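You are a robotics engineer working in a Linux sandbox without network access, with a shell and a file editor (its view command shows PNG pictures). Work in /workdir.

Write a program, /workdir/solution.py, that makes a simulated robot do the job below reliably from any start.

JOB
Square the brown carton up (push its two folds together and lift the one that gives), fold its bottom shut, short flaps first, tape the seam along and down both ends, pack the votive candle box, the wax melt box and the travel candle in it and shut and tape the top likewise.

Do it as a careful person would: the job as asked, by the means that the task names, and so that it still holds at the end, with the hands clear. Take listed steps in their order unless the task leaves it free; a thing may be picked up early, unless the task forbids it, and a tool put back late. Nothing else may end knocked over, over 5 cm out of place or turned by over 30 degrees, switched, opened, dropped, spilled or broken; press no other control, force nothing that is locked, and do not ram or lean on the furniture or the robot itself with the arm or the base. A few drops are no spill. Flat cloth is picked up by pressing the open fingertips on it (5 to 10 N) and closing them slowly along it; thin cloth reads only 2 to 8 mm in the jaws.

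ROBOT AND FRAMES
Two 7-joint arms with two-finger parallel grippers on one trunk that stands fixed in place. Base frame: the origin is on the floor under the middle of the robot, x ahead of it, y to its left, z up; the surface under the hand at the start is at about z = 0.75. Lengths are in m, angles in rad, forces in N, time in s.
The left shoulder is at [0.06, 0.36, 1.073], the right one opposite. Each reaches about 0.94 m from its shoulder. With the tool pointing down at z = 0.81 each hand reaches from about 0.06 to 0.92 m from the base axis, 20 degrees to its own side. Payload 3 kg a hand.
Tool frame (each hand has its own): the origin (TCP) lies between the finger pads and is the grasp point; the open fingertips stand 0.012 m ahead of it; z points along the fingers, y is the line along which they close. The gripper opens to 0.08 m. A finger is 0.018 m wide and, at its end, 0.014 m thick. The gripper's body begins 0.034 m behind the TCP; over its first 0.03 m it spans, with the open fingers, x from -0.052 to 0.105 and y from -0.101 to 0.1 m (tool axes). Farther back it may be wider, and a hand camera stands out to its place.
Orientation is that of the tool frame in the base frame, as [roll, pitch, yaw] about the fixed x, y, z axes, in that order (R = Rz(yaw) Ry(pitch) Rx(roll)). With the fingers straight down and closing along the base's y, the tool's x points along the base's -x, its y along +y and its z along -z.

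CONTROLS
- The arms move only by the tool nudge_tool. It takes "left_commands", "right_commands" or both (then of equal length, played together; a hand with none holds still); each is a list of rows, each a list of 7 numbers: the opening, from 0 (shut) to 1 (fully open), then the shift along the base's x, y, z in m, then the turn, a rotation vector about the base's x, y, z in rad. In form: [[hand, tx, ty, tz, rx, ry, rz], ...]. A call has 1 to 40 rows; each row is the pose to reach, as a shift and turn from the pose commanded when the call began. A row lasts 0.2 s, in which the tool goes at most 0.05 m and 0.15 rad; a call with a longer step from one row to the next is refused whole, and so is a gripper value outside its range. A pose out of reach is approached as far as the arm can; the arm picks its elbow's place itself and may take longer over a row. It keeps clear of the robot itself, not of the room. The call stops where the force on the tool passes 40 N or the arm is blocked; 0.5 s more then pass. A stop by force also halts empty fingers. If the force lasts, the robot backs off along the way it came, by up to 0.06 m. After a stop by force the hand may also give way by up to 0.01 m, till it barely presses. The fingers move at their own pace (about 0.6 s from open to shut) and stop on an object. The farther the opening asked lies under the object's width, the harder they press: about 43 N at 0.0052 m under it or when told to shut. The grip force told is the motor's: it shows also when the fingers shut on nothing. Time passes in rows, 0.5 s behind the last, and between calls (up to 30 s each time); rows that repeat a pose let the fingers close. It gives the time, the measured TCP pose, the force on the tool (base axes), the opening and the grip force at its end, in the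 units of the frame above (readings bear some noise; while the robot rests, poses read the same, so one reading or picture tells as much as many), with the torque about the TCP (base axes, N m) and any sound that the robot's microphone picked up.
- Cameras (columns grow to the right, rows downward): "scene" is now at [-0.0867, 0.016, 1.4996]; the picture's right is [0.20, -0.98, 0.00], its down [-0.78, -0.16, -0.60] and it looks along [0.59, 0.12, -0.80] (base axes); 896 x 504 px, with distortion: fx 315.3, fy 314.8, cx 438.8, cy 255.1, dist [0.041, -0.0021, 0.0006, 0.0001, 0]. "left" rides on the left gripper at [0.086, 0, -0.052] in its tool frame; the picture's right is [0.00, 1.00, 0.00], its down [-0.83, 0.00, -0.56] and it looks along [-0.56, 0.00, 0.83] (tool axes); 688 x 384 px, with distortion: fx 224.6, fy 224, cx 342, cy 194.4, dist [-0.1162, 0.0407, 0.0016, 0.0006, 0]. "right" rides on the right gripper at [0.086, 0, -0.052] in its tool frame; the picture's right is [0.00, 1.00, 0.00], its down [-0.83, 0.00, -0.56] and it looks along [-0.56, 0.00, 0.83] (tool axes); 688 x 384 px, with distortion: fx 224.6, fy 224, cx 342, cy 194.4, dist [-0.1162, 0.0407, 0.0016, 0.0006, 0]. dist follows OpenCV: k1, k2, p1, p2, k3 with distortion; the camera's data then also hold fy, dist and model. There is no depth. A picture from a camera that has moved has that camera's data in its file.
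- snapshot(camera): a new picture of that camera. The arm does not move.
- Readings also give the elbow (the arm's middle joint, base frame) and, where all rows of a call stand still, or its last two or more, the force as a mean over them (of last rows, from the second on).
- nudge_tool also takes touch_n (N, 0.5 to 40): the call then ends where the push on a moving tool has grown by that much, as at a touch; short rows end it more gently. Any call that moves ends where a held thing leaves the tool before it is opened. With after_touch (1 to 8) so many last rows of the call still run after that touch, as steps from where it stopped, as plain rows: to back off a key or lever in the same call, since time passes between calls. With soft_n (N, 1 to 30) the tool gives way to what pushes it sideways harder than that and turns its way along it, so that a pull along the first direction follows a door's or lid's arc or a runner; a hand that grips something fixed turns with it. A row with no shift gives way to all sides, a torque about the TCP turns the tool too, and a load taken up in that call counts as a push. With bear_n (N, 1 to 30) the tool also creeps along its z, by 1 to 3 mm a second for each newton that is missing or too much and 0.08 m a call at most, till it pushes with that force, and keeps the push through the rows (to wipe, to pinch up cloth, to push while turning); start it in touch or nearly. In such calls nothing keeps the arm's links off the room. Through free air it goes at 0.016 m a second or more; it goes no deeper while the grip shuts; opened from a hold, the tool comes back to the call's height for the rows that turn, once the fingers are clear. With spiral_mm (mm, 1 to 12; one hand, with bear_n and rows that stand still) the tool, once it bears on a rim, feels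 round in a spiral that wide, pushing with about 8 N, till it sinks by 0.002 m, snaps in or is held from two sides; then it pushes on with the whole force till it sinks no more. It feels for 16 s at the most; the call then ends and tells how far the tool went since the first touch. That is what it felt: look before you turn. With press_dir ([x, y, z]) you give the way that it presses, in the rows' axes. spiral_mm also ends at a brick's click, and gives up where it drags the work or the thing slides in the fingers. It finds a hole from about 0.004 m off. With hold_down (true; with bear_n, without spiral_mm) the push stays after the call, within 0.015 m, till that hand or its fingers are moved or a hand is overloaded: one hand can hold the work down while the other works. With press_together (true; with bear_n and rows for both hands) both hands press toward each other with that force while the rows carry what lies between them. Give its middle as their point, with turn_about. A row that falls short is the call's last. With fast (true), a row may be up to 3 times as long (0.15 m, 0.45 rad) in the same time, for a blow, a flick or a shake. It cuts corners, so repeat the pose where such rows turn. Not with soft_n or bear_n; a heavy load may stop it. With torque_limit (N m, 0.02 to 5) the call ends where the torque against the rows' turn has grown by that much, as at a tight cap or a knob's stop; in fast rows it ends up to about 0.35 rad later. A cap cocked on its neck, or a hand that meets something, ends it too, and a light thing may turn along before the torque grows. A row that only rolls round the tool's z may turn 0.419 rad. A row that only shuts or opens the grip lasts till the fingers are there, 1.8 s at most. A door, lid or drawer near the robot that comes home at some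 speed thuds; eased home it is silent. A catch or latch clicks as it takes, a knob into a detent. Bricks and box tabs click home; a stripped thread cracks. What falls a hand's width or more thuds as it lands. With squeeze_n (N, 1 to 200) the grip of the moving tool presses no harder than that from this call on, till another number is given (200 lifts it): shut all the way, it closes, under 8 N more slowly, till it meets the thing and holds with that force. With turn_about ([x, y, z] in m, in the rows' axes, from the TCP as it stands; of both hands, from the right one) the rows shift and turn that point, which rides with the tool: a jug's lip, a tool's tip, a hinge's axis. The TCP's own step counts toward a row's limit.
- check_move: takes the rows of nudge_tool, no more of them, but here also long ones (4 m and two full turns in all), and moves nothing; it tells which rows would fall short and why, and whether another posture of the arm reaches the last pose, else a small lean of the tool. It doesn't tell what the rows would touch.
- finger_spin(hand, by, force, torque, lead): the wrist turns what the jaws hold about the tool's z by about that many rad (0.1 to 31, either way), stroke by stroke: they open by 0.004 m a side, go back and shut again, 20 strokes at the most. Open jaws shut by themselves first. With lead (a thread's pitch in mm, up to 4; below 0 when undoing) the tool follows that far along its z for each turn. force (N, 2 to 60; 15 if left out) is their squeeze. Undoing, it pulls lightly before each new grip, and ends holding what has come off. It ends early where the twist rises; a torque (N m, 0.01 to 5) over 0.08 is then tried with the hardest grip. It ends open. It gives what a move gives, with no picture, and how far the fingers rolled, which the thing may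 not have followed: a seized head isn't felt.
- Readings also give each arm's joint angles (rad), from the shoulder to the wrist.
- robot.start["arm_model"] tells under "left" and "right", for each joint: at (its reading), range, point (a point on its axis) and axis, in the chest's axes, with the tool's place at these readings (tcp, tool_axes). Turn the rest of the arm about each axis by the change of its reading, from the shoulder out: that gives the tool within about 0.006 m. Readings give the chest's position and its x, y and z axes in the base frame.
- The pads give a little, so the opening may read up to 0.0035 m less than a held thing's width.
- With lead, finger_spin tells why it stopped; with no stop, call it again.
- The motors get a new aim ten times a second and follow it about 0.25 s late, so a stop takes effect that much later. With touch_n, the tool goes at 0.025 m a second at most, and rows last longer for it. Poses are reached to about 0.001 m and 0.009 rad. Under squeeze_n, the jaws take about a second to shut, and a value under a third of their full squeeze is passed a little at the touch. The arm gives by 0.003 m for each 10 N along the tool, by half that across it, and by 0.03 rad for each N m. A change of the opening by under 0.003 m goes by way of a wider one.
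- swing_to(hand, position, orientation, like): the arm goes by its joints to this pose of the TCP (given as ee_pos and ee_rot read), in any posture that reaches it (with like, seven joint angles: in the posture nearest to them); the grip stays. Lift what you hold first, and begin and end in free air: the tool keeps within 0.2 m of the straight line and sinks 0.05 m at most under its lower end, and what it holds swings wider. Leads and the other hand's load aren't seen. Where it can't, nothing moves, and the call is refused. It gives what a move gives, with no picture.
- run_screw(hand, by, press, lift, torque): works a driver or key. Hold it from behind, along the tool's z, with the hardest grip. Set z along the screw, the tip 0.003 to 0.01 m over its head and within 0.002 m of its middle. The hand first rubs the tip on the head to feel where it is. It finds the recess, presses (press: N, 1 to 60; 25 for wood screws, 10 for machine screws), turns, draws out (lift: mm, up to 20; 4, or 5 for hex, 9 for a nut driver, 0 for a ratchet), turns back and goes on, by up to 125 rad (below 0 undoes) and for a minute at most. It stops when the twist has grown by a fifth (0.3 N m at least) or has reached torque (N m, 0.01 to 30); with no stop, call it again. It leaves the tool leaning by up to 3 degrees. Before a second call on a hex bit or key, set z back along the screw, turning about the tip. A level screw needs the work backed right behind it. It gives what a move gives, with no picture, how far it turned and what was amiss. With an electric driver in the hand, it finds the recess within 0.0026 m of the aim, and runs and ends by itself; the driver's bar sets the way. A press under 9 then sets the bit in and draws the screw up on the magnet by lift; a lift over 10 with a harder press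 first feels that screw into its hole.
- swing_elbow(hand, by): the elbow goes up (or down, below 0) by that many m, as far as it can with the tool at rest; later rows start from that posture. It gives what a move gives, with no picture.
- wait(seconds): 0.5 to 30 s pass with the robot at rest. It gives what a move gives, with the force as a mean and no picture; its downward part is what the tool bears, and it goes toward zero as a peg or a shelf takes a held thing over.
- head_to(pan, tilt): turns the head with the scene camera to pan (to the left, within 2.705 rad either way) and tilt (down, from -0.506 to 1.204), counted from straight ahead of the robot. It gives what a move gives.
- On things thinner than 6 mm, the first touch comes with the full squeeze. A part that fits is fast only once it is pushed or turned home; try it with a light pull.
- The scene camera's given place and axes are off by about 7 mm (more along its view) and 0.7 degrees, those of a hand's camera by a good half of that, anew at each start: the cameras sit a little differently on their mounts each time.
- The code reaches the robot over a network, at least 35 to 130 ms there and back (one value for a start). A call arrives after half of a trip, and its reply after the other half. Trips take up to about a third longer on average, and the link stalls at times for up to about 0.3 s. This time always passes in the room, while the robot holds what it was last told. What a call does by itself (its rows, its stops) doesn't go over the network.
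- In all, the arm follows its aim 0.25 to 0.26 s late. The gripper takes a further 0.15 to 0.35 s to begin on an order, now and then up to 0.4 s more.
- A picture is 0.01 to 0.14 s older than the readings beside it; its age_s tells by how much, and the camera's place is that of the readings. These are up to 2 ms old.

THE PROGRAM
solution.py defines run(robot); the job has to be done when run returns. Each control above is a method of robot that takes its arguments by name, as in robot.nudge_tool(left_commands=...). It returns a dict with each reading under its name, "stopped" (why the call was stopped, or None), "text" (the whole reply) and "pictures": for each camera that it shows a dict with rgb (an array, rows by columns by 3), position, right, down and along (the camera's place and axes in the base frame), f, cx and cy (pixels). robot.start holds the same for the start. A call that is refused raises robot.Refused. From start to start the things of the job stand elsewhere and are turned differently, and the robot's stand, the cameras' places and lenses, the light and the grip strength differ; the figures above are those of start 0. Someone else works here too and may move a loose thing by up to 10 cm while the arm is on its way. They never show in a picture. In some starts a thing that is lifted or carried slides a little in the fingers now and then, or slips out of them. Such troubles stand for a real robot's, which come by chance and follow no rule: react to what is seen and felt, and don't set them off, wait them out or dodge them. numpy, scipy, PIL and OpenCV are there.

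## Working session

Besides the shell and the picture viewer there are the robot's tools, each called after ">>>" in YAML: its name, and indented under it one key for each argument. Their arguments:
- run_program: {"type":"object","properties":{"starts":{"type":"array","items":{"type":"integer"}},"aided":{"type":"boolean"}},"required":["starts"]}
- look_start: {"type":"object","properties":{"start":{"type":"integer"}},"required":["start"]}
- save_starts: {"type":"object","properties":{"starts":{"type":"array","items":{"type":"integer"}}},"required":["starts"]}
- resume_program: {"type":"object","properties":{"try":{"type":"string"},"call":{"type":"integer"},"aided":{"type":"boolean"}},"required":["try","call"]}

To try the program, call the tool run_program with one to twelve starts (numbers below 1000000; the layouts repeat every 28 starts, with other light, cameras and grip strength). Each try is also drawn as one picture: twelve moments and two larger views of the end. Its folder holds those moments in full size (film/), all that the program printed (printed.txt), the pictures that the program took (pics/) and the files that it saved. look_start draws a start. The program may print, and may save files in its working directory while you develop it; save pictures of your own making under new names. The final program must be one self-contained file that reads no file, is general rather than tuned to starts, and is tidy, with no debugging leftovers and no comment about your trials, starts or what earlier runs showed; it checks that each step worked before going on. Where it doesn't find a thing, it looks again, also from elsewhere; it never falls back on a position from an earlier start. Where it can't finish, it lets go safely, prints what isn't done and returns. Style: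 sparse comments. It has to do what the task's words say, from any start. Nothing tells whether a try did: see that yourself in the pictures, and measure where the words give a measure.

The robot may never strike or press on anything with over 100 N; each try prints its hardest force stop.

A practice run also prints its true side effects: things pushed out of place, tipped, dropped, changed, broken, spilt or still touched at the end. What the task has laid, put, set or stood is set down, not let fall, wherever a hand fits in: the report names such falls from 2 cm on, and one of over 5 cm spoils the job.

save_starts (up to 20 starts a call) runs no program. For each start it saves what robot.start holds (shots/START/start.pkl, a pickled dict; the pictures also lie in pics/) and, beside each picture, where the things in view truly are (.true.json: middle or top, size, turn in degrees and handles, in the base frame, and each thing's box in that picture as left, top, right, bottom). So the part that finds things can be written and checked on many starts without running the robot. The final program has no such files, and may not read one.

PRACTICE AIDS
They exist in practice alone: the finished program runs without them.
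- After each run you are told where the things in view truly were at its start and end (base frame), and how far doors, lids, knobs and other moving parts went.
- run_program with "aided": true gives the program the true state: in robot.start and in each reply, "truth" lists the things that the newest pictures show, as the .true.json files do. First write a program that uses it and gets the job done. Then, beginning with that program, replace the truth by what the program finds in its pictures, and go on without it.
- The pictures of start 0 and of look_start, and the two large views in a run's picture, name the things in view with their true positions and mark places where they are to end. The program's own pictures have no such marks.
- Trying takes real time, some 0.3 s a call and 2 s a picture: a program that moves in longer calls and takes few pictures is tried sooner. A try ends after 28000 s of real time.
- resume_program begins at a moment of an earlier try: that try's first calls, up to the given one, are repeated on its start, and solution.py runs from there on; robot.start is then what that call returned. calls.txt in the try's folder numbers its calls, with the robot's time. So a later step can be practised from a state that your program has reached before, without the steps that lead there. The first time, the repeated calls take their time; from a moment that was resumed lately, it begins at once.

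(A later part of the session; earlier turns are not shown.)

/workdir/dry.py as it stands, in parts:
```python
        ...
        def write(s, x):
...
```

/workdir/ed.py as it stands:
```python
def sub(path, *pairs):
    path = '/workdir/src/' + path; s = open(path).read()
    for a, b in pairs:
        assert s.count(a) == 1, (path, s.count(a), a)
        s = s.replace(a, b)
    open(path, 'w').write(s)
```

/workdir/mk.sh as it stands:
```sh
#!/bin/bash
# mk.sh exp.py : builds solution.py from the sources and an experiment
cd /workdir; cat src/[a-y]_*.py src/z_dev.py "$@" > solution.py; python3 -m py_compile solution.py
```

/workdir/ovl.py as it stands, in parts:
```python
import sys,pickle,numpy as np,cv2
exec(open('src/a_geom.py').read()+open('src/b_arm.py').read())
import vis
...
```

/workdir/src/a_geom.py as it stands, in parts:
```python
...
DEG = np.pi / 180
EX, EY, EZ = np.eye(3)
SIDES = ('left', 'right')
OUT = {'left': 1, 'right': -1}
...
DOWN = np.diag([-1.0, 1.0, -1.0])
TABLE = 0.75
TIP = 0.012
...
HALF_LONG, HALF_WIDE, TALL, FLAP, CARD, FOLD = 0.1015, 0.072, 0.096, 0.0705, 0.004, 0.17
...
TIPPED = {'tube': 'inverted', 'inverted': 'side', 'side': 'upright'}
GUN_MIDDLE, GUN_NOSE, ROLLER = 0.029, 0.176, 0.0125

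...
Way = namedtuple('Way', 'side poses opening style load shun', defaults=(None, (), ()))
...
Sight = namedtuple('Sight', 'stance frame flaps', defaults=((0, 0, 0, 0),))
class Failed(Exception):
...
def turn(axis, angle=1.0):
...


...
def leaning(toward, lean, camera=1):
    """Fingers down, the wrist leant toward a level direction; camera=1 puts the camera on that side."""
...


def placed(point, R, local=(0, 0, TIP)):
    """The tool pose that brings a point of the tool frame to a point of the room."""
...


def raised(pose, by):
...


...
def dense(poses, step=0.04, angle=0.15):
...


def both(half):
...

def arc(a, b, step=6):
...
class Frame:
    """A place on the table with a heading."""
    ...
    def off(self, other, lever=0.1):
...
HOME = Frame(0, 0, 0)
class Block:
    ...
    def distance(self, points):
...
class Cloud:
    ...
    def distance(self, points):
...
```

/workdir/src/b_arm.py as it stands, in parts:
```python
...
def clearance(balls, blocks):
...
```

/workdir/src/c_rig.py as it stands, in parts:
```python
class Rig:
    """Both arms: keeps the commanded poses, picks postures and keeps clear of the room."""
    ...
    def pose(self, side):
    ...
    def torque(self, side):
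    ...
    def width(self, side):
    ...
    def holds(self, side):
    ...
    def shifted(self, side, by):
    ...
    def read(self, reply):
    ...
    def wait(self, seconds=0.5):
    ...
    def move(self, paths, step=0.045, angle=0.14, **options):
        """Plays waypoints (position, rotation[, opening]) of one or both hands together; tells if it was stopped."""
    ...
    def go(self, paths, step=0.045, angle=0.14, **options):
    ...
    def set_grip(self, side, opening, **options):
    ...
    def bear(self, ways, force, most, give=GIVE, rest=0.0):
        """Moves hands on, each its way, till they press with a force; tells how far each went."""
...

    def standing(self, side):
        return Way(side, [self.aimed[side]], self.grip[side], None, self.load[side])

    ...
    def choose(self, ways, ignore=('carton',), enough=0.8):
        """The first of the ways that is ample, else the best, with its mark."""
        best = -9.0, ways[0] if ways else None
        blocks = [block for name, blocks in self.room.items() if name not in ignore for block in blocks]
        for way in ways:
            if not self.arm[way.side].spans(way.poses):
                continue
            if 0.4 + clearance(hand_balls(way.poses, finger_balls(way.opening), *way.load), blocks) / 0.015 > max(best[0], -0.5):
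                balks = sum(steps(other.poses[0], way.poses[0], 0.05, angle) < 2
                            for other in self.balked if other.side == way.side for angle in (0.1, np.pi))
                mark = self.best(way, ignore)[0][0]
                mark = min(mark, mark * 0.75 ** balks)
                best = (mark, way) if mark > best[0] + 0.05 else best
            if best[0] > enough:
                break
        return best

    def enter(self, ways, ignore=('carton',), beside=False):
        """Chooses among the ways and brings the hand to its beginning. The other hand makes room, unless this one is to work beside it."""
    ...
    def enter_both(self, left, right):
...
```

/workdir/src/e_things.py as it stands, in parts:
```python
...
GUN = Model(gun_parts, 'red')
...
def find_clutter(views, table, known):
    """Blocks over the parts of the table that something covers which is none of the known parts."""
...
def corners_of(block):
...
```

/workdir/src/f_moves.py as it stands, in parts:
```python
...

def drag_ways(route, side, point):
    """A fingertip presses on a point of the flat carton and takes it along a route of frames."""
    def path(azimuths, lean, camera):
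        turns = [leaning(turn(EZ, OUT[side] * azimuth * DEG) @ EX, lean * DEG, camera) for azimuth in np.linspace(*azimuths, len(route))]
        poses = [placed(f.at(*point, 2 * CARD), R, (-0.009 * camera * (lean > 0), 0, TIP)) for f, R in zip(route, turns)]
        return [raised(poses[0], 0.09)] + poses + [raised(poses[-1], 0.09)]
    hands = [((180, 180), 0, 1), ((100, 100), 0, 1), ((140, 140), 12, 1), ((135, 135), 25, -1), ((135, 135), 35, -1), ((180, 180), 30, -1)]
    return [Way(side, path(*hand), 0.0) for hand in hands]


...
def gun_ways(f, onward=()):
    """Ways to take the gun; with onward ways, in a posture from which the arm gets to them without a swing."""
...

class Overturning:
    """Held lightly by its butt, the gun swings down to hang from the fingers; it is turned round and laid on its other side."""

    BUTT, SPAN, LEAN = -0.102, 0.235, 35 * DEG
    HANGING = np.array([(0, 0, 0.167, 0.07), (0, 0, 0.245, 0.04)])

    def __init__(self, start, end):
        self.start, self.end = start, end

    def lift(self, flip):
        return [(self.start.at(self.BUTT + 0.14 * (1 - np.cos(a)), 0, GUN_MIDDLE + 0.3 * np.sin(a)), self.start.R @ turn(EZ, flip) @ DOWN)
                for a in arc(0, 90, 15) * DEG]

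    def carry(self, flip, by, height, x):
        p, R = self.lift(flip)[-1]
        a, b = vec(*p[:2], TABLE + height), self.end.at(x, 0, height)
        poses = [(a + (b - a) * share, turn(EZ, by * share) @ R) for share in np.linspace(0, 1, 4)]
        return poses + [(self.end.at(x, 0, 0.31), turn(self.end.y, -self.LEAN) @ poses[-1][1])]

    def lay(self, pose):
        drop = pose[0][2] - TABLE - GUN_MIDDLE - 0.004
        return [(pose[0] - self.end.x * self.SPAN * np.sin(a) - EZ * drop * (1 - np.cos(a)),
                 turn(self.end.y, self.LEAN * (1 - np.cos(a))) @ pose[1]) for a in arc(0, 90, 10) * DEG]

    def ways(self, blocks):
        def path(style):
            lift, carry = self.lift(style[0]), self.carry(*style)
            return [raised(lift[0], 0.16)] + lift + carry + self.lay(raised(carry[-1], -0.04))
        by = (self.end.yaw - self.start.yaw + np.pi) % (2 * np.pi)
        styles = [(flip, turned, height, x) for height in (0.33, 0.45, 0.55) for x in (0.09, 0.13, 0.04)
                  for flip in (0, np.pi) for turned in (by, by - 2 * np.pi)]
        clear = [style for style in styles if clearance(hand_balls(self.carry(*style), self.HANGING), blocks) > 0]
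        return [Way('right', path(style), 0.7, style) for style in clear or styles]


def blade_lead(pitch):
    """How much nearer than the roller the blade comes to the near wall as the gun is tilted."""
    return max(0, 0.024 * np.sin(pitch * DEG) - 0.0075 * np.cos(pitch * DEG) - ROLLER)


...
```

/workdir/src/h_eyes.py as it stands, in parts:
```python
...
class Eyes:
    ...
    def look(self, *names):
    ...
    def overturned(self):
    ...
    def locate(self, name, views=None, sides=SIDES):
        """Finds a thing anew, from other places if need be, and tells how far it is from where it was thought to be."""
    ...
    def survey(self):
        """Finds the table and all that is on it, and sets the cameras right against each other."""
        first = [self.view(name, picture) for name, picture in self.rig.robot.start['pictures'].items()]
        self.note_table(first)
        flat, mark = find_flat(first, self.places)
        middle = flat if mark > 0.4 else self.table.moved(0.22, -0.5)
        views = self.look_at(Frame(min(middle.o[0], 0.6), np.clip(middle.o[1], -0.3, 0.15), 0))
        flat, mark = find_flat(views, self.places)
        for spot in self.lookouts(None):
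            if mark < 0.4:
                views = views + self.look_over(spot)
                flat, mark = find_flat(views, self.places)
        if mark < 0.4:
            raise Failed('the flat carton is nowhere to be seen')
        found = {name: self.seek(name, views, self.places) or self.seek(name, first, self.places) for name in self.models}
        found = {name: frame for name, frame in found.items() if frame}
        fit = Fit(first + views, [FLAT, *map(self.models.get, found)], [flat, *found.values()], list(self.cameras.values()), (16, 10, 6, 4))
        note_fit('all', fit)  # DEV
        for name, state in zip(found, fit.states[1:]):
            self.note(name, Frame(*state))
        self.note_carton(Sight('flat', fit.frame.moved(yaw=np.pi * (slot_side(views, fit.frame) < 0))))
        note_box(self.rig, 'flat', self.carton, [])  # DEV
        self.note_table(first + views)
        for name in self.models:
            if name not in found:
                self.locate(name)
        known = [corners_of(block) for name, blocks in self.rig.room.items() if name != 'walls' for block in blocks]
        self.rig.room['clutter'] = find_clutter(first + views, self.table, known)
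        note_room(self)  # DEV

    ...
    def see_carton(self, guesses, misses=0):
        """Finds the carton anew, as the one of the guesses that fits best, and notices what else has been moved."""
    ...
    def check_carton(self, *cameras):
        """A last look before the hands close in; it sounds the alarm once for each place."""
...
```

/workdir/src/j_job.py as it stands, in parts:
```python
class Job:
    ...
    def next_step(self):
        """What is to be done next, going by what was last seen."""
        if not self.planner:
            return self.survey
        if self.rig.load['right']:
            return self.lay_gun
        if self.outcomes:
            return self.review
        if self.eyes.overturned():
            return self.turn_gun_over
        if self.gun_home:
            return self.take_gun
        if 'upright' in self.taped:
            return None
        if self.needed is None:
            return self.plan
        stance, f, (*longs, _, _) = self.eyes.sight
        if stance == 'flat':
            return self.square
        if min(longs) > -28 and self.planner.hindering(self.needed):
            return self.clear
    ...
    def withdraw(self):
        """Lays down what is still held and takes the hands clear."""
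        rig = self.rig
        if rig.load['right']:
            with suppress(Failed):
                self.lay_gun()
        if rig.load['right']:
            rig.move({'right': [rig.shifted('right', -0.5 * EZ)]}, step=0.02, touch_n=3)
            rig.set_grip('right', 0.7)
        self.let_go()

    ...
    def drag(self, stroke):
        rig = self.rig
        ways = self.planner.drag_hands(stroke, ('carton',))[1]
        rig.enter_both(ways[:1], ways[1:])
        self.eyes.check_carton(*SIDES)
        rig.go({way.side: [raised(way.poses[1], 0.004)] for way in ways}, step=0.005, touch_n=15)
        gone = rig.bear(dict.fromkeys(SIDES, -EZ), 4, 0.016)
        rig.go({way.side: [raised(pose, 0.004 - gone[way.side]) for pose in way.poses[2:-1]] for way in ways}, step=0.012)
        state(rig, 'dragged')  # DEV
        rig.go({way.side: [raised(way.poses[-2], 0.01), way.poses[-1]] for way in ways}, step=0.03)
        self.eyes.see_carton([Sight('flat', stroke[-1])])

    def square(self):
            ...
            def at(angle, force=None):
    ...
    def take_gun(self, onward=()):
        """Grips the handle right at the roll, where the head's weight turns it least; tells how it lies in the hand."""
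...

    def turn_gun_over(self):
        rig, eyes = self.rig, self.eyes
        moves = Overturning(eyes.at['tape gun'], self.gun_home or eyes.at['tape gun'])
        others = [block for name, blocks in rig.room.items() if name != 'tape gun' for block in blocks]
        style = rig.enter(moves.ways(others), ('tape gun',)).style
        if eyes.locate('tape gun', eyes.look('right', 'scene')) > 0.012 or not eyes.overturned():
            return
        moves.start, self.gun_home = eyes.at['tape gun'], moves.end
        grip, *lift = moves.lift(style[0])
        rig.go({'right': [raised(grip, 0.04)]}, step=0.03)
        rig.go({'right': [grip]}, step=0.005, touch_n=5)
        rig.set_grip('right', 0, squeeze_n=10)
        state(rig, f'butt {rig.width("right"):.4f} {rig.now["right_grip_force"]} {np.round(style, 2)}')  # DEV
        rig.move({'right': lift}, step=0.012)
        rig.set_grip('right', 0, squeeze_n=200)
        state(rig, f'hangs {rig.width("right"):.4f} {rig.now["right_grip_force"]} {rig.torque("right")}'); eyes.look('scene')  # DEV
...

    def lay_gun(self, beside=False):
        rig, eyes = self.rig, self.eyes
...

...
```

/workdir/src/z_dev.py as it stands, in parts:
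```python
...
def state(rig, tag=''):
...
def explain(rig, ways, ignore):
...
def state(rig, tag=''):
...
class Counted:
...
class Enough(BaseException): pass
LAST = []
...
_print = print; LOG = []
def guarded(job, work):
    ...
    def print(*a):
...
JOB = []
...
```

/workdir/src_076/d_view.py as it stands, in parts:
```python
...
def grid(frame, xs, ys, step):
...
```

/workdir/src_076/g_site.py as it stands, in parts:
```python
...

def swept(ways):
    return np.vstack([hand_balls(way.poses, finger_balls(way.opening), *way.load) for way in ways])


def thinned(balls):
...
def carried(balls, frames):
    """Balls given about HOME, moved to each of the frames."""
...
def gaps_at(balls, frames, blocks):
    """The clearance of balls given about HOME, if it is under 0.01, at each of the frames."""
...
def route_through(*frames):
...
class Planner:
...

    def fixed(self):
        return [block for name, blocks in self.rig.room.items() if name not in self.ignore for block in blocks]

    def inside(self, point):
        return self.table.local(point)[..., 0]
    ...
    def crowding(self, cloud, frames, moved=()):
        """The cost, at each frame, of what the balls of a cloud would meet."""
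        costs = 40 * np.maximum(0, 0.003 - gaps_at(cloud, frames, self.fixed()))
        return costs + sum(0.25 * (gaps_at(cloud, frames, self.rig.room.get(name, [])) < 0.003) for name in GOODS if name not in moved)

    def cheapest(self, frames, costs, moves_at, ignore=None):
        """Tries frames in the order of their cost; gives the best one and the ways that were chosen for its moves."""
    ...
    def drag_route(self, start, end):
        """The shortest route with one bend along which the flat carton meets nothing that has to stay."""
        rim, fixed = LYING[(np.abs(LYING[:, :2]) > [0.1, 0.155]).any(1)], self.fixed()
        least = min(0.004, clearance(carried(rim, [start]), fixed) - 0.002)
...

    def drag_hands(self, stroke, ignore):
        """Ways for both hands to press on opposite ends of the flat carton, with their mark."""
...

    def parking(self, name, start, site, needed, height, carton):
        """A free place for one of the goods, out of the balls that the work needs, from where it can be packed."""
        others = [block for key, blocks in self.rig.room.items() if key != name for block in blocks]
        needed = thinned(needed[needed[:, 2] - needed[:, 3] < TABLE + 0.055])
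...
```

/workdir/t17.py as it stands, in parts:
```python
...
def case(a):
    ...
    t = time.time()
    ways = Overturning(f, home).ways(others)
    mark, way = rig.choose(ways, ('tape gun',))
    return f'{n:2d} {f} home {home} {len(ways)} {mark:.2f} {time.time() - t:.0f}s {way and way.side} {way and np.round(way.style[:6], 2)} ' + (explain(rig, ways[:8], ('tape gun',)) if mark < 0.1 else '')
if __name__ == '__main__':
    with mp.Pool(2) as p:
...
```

```bash
cd /workdir && python - <<'EOF'
from ed import sub
s = open('src/f_moves.py').read()
a, b = s.index('class Overturning:'), s.index('def blade_lead')
s = s[:a] + '''class Overturning:
    """Held lightly by its butt, the gun swings down to hang from the fingers; it is turned round and laid on its other side."""

    BUTT, SPAN, LEAN = -0.1, 0.235, 32 * DEG

    def __init__(self, f):
        self.f = f

    def lift(self, flip):
        return [(self.f.at(self.BUTT + 0.14 * (1 - np.cos(a)), 0, GUN_MIDDLE + 0.29 * np.sin(a)), self.f.R @ turn(EZ, flip) @ DOWN)
                for a in arc(0, 90, 15) * DEG]

    def spin(self, flip, by):
        p, R = self.lift(flip)[-1]
        poses = [(p + self.f.x * 0.04 * share, turn(EZ, by * share) @ R) for share in np.linspace(0, 1, 4)]
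        return poses + [(self.f.at(self.BUTT + self.SPAN, 0, 0.305), turn(self.f.y, -self.LEAN) @ poses[-1][1])]

    def lay(self, pose):
        drop = pose[0][2] - TABLE - GUN_MIDDLE - 0.004
        return [(pose[0] - self.f.x * self.SPAN * np.sin(a) - EZ * drop * (1 - np.cos(a)),
                 turn(self.f.y, self.LEAN * (1 - np.cos(a))) @ pose[1]) for a in arc(0, 90, 10) * DEG]

    def ways(self):
        def path(style):
            lift, spin = self.lift(style[0]), self.spin(*style)
            return [raised(lift[0], 0.16)] + lift + spin + self.lay(raised(spin[-1], -0.04))
        return [Way(side, path(style), 0.7, style) for side in SIDES[::-1] for style in product((0, np.pi), (np.pi, -np.pi))]


''' + s[b:]
open('src/f_moves.py', 'w').write(s)
sub('f_moves.py',
 ('''def drag_ways(route, side, point):
    """A fingertip presses on a point of the flat carton and takes it along a route of frames."""''',
  '''def drag_ways(route, side, point, top=2 * CARD):
    """A fingertip presses on a point of a flat thing and takes it along a route of frames."""'''),
 ('f.at(*point, 2 * CARD), R', 'f.at(*point, top), R'),
 ('''    def path(azimuths, lean, camera):
        turns = [leaning(turn(EZ, OUT[side] * azimuth * DEG) @ EX, lean * DEG, camera) for azimuth in np.linspace(*azimuths, len(route))]
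        poses = [placed(f.at(*point, top), R, (-0.009 * camera * (lean > 0), 0, TIP)) for f, R in zip(route, turns)]
''', '''    def path(azimuth, lean, camera):
        R = leaning(turn(EZ, OUT[side] * azimuth * DEG) @ EX, lean * DEG, camera)
        poses = [placed(f.at(*point, top), R, (-0.009 * camera * (lean > 0), 0, TIP)) for f in route]
'''),
 ("hands = [((180, 180), 0, 1), ((100, 100), 0, 1), ((140, 140), 12, 1), ((135, 135), 25, -1), ((135, 135), 35, -1), ((180, 180), 30, -1)]",
  "hands = [(180, 0, 1), (100, 0, 1), (140, 12, 1), (135, 25, -1), (135, 35, -1), (180, 30, -1), (180, 0, -1), (90, 25, -1), (45, 20, -1)]"))
sub('g_site.py',
 ("\n\n\ndef swept", "\nGUN_SPACE = np.array([(x, y, TABLE + 0.03, radius) for x, y, radius in (\n    (-0.11, 0, 0.015), (-0.07, 0, 0.015), (-0.03, 0, 0.015), (0.065, 0.027, 0.055), (0.16, -0.025, 0.022))])\n\n\ndef swept"),
 ('''    def fixed(self):
        return [block for name, blocks in self.rig.room.items() if name not in self.ignore for block in blocks]

''', ''),
 ("0.003 - gaps_at(cloud, frames, self.fixed())", "0.003 - gaps_at(cloud, frames, self.rig.blocks(self.ignore))"),
 (".any(1)], self.fixed()", ".any(1)], self.rig.blocks(self.ignore)"),
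 ("others = [block for key, blocks in self.rig.room.items() if key != name for block in blocks]", "others = self.rig.blocks([name])"),
 ('''    def parking(self''', '''    def gun_slide(self, f, overturned):
        """A way to slide the gun to where it can be taken or turned over, with that place; None if it is best left where it is."""
        def moves_at(g):
            moves, route = [Overturning(g).ways() if overturned else gun_ways(g)], route_through(f, g)
            if g is f:
                return moves
            if gaps_at(own, route, others).min() > min(0, clearance(carried(own, [f]), others)) - 0.004:
                return moves + [[way for side in SIDES[::-1] for way in drag_ways([f, g], side, (0.06, 0.018 * flip), GUN_TOP)]]

        flip, others = -1 if overturned else 1, self.rig.blocks(['tape gun'])
        own = GUN_SPACE * (1, flip, 1, 1)
        frames = [f] + [Frame(*p[:2], f.yaw) for p in grid(f, both(0.24), both(0.24), 0.03) if self.inside(p + 0.06 * f.x) > 0.08]
        hand = thinned(swept(Overturning(HOME).ways()[:1] if overturned else gun_ways(HOME)))
        space = np.vstack([own, GUN_SPACE + (0.025 * overturned, 0, 0, 0.01 * overturned), hand[hand[:, 2] > TABLE + 0.06]])
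        costs = np.array([1.8 * (g is not f) + 3 * g.off(f) for g in frames]) + 60 * (0.01 - gaps_at(space, frames, others))
        with suppress(Unreachable):
            goal, chosen = self.cheapest(frames, costs, moves_at, ('tape gun',))
            return None if goal is f else (chosen[1], goal)

    def parking(self'''))
sub('a_geom.py', ("GUN_MIDDLE, GUN_NOSE, ROLLER = 0.029, 0.176, 0.0125", "GUN_MIDDLE, GUN_TOP, GUN_NOSE, ROLLER = 0.029, 0.057, 0.176, 0.0125"))
sub('c_rig.py', ("        best = -9.0, ways[0] if ways else None\n        blocks = [block for name, blocks in self.room.items() if name not in ignore for block in blocks]\n",
   "        best, blocks = (-9.0, ways[0] if ways else None), self.blocks(ignore)\n"),
   ("    def standing(self, side):", "    def blocks(self, ignore):\n        return [block for name, blocks in self.room.items() if name not in ignore for block in blocks]\n\n    def standing(self, side):"))
sub('h_eyes.py', ('''        known = [corners_of(block) for name, blocks in self.rig.room.items() if name != 'walls' for block in blocks]
        self.rig.room['clutter'] = find_clutter(first + views, self.table, known)
''', '''        self.rig.room['clutter'] = find_clutter(first + views, self.table, [corners_of(block) for block in self.rig.blocks(['walls'])])
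        for block in self.rig.room['clutter']:
            self.places = self.places[block.distance(self.places) > 0.02]
'''))
s = open('src/j_job.py').read()
a, b = s.index('    def turn_gun_over'), s.index('    def lay_gun')
s = s[:a] + '''    def recover_gun(self):
        """One step toward having the gun in hand again after it has slipped out."""
        rig, eyes, f = self.rig, self.eyes, self.eyes.at['tape gun']
        self.gun_home = self.gun_home or f
        slide = self.planner.gun_slide(f, eyes.overturned())
        if slide:
            print('slide gun', f, slide[1], slide[0].side)  # DEV
            self.slide([rig.enter([slide[0]], ('tape gun',))], 7)
            eyes.at['tape gun'] = slide[1]
        elif eyes.overturned():
            self.turn_gun_over()
        else:
            return self.take_gun()
        del rig.room['tape gun']
        self.outcomes = [eyes.sight]

    def turn_gun_over(self):
        rig, eyes = self.rig, self.eyes
        way = rig.enter(Overturning(eyes.at['tape gun']).ways(), ('tape gun',))
        side = way.side
        if eyes.locate('tape gun', eyes.look(side, 'scene')) > 0.012 or not eyes.overturned():
            return
        moves = Overturning(eyes.at['tape gun'])
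        grip, *lift = moves.lift(way.style[0])
        rig.go({side: [raised(grip, 0.04)]}, step=0.03)
        rig.go({side: [grip]}, step=0.005, touch_n=5)
        rig.set_grip(side, 0, squeeze_n=16)
        state(rig, f'butt {side} {rig.width(side):.4f} {rig.now[side + "_grip_force"]} {np.round(way.style, 2)}')  # DEV
        rig.move({side: lift}, step=0.012)
        rig.set_grip(side, 0, squeeze_n=200)
        state(rig, f'hangs {rig.width(side):.4f} {rig.now[side + "_grip_force"]} {rig.torque(side)}'); eyes.look('scene')  # DEV
        if rig.holds(side):
            rig.move({side: moves.spin(*way.style)}, step=0.02, angle=0.1)
            state(rig, f'over {rig.width(side):.4f} {rig.torque(side)}')  # DEV
        if rig.holds(side):
            rig.move({side: [rig.shifted(side, -0.08 * EZ)]}, step=0.002, touch_n=2)
            state(rig, f'touch {rig.width(side):.4f} {rig.aimed[side][0]}')  # DEV
            rig.move({side: moves.lay(rig.aimed[side])}, step=0.01, touch_n=15)
            state(rig, f'laid {rig.width(side):.4f} {rig.aimed[side][0]}')  # DEV
        rig.set_grip(side, 0.7)
        eyes.models['tape gun'] = GUN
        rig.go({side: [rig.shifted(side, 0.13 * EZ)]}, step=0.02)

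''' + s[b:]
open('src/j_job.py', 'w').write(s)
sub('j_job.py', ('''        if self.eyes.overturned():
            return self.turn_gun_over
        if self.gun_home:
            return self.take_gun
''', '''        if self.gun_home or self.eyes.overturned():
            return self.recover_gun
'''),
('''        rig = self.rig
        ways = self.planner.drag_hands(stroke, ('carton',))[1]
        rig.enter_both(ways[:1], ways[1:])
        self.eyes.check_carton(*SIDES)
''', '''        ways = self.planner.drag_hands(stroke, ('carton',))[1]
        self.rig.enter_both(ways[:1], ways[1:])
        self.eyes.check_carton(*SIDES)
        self.slide(ways, 4)
        self.eyes.see_carton([Sight('flat', stroke[-1])])

    def slide(self, ways, force):
        rig = self.rig
'''),
("rig.bear(dict.fromkeys(SIDES, -EZ), 4, 0.016)", "rig.bear({way.side: -EZ for way in ways}, force, 0.016)"),
("way.poses[-1]] for way in ways}, step=0.03)\n        self.eyes.see_carton([Sight('flat', stroke[-1])])\n", "way.poses[-1]] for way in ways}, step=0.03)\n"))
EOF
grep -n "fixed()" src/*.py
python - <<'EOF'
s = open('/workdir/t17.py').read()
a, b = s.index("    ways = Overturning"), s.index("if __name__")
s = s[:a] + '''    over = k % 3 < 2
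    r = job.planner.gun_slide(f, over); g = r[1] if r else f
    ways = Overturning(g).ways() if over else gun_ways(g)
    mark, way = rig.choose(ways, ('tape gun',))
    return f'{n:2d} {int(over)} {f} -> {(g.o - f.o)[:2].round(2)} {r and r[0].side} {mark:.2f} {time.time() - t:.0f}s {way.side} ' + (explain(rig, ways[:8], ('tape gun',)) if mark < 0.05 else '')
''' + s[b:]
open('/workdir/t17.py', 'w').write(s)
EOF
OMP_NUM_THREADS=1 timeout 570 python t17.py 3 2>&1 | tail -60
```

```text
 0 1 (0.4499, -0.0204, 2.3) -> [-0.06 -0.06] right 1.14 1s left 
 0 1 (0.4598, -0.1771, 11.6) -> [0. 0.] None 1.19 1s left 
 0 0 (0.3977, -0.1829, -48.9) -> [0. 0.] None 0.82 0s right 
 1 1 (0.5306, -0.0942, 332.7) -> [-0.03 -0.05] right 1.08 0s right 
 1 1 (0.5966, -0.0246, 378.7) -> [ 0.02 -0.15] right 1.12 1s right 
 1 0 (0.6527, -0.1004, 332.0) -> [0. 0.] None 1.15 0s right 
 3 1 (0.4295, -0.4816, 350.3) -> [-0.02 -0.09] right 0.50 6s right 
 3 1 (0.3305, -0.6153, 314.5) -> [ 0.11 -0.02] right 0.76 3s right 
 3 0 (0.4434, -0.6054, 352.1) -> [0. 0.] None 0.96 0s right 
 7 1 (0.5448, -0.0466, -14.2) -> [-0.02 -0.09] right 1.12 0s right 
 7 1 (0.7291, -0.2991, 15.1) -> [0. 0.] None 0.83 0s right 
 7 0 (0.5627, -0.1308, -41.0) -> [0. 0.] None 1.19 0s right 
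 8 1 (0.6451, -0.1031, 17.3) -> [ 0.02 -0.06] right 1.19 0s right 
 8 1 (0.7843, -0.1648, -15.1) -> [-0.07 -0.01] right 0.97 1s right 
 8 0 (0.6264, -0.1923, 19.6) -> [0. 0.] None 1.15 0s right 
 9 1 (0.3664, -0.2019, 15.6) -> [0. 0.] None 1.18 1s left 
 9 1 (0.4592, -0.1839, 20.3) -> [0. 0.] None 1.18 1s left 
 9 0 (0.4492, -0.1391, 21.4) -> [0. 0.] None 1.15 0s right 
10 1 (0.3336, -0.1164, -20.3) -> [0. 0.] None 0.64 1s left 
10 1 (0.4280, -0.0873, 23.4) -> [-0.02 -0.04] right 1.16 1s left 
10 0 (0.4094, -0.0411, 14.8) -> [0. 0.] None -9.00 2s right cart-64
12 1 (0.4513, -0.0836, 12.1) -> [0. 0.] None 0.72 1s left 
12 1 (0.4475, -0.0620, -10.8) -> [-0.04 -0.05] right 1.15 2s left 
12 0 (0.4420, -0.1654, 12.2) -> [0. 0.] None 1.15 0s right 
13 1 (0.4898, -0.4572, 338.1) -> [0. 0.] None 0.27 1s right 
13 1 (0.3257, -0.6091, 306.2) -> [ 0.13 -0.02] right 0.78 4s right 
13 0 (0.5714, -0.4630, 359.2) -> [0. 0.] None -9.00 3s right cart-44
15 1 (0.5599, -0.0756, 29.0) -> [-0.02 -0.08] right 0.86 9s right 
15 1 (0.5535, -0.1866, 9.1) -> [0. 0.] None 0.85 0s right 
15 0 (0.5893, -0.1400, -9.7) -> [0. 0.] None 1.19 0s right 
16 1 (0.5688, -0.2088, 354.6) -> [0. 0.] None 0.98 0s right 
16 1 (0.4118, -0.2862, 374.0) -> [0. 0.] None 0.84 1s left 
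16 0 (0.5540, -0.1615, 365.2) -> [0. 0.] None 1.21 0s right 
17 1 (0.4206, -0.1810, 13.9) -> [0. 0.] None 1.19 1s left 
17 1 (0.5356, -0.0492, -11.7) -> [ 0.01 -0.09] right 1.12 0s right 
17 0 (0.4614, -0.1389, -13.0) -> [0. 0.] None 1.14 0s right 
18 1 (0.3928, -0.0261, -0.8) -> [-0.03 -0.06] right 1.18 2s left 
18 1 (0.4051, -0.1082, 20.5) -> [0. 0.] None 1.21 1s left 
18 0 (0.5057, -0.0519, 22.1) -> [0. 0.] None 1.19 0s right 
22 1 (0.5901, -0.4265, 368.2) -> [-0.05 -0.07] right 0.80 7s right 
22 1 (0.5207, -0.5343, 392.7) -> [0. 0.] None 0.79 1s right 
22 0 (0.4964, -0.4770, 339.3) -> [-0.05 -0.05] right 1.10 0s right 
24 1 (0.4346, -0.2569, 12.8) -> [0. 0.] None 1.08 2s left 
24 1 (0.6162, -0.0547, 43.5) -> [ 0.02 -0.06] right 1.16 4s right 
24 0 (0.4812, -0.1377, 26.8) -> [-0.01 -0.04] right 1.14 0s right 
25 1 (0.5204, -0.0336, -1.6) -> [-0.   -0.09] right 1.00 0s right 
25 1 (0.7312, -0.1056, -16.9) -> [-0.07 -0.04] right 1.18 1s right 
25 0 (0.7179, -0.1438, 13.7) -> [-0.08 -0.05] right 1.19 0s right 
26 1 (0.5718, -0.0796, 367.5) -> [-0.02 -0.06] right 0.91 0s right 
26 1 (0.5857, -0.1753, 345.9) -> [0. 0.] None 1.15 0s right 
26 0 (0.5542, -0.2716, 359.6) -> [0. 0.] None 0.71 0s right 
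27 1 (0.4950, -0.1619, -33.7) -> [ 0.03 -0.06] right 1.12 1s right 
27 1 (0.6980, -0.2317, 23.9) -> [0. 0.] None 1.14 0s right 
27 0 (0.5156, -0.1556, -8.1) -> [0. 0.] None 1.15 0s right 
```

```bash
cd /workdir && python - <<'EOF'
from ed import sub
sub('f_moves.py', ("(180, 0, -1), (90, 25, -1), (45, 20, -1)]", "(180, 0, -1), (90, 25, -1), (100, 25, 1)]"))
EOF
cat > exp/drop.py <<'EOF'


DROPS = []
_go = Rig.go
def _dropping(self, paths, *a, **o):
    import sys
    names = [sys._getframe(k).f_code.co_name for k in (1, 2, 3)]
    if names == ['glide', 'enter', 'bring_gun'] and DROPS:
        share = DROPS.pop(0); poses = dense([self.aimed['right']] + [p[:2] for p in paths['right']], 0.022, 0.08)
        k = max(1, int(share * (len(poses) - 1)))
        self.move({'right': [(*p, 0.0) for p in poses[1:k + 1]]}, *a)
        self.move({'right': [(*poses[k], 0.4)]}); self.wait(1); self.move({'right': [(*self.aimed['right'], 0.0)]})
        _print('DROP', round(share, 2), k, len(poses), self.aimed['right'][0].round(3)); print('DROP', round(share, 2))
        raise Failed('the held thing left the tool')
    return _go(self, paths, *a, **o)
Rig.go = _dropping
_recover = Job.recover_gun
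def recover_gun(self):
    _print('  recover', round(self.rig.now['t']), self.eyes.at['tape gun'], self.eyes.overturned())
    return _recover(self)
Job.recover_gun = recover_gun
def run(robot):
    job = Job(Counted(robot)); JOB[:] = [job]
    DROPS[:] = np.random.default_rng(int(1e4 * abs(robot.start['right_ee_pos'][0]))).uniform(0.35, 1, 3)
    LAST[:] = ['seal'] * 4
    guarded(job, job.work)
EOF
./mk.sh exp/drop.py
```

```text
(no output)
```

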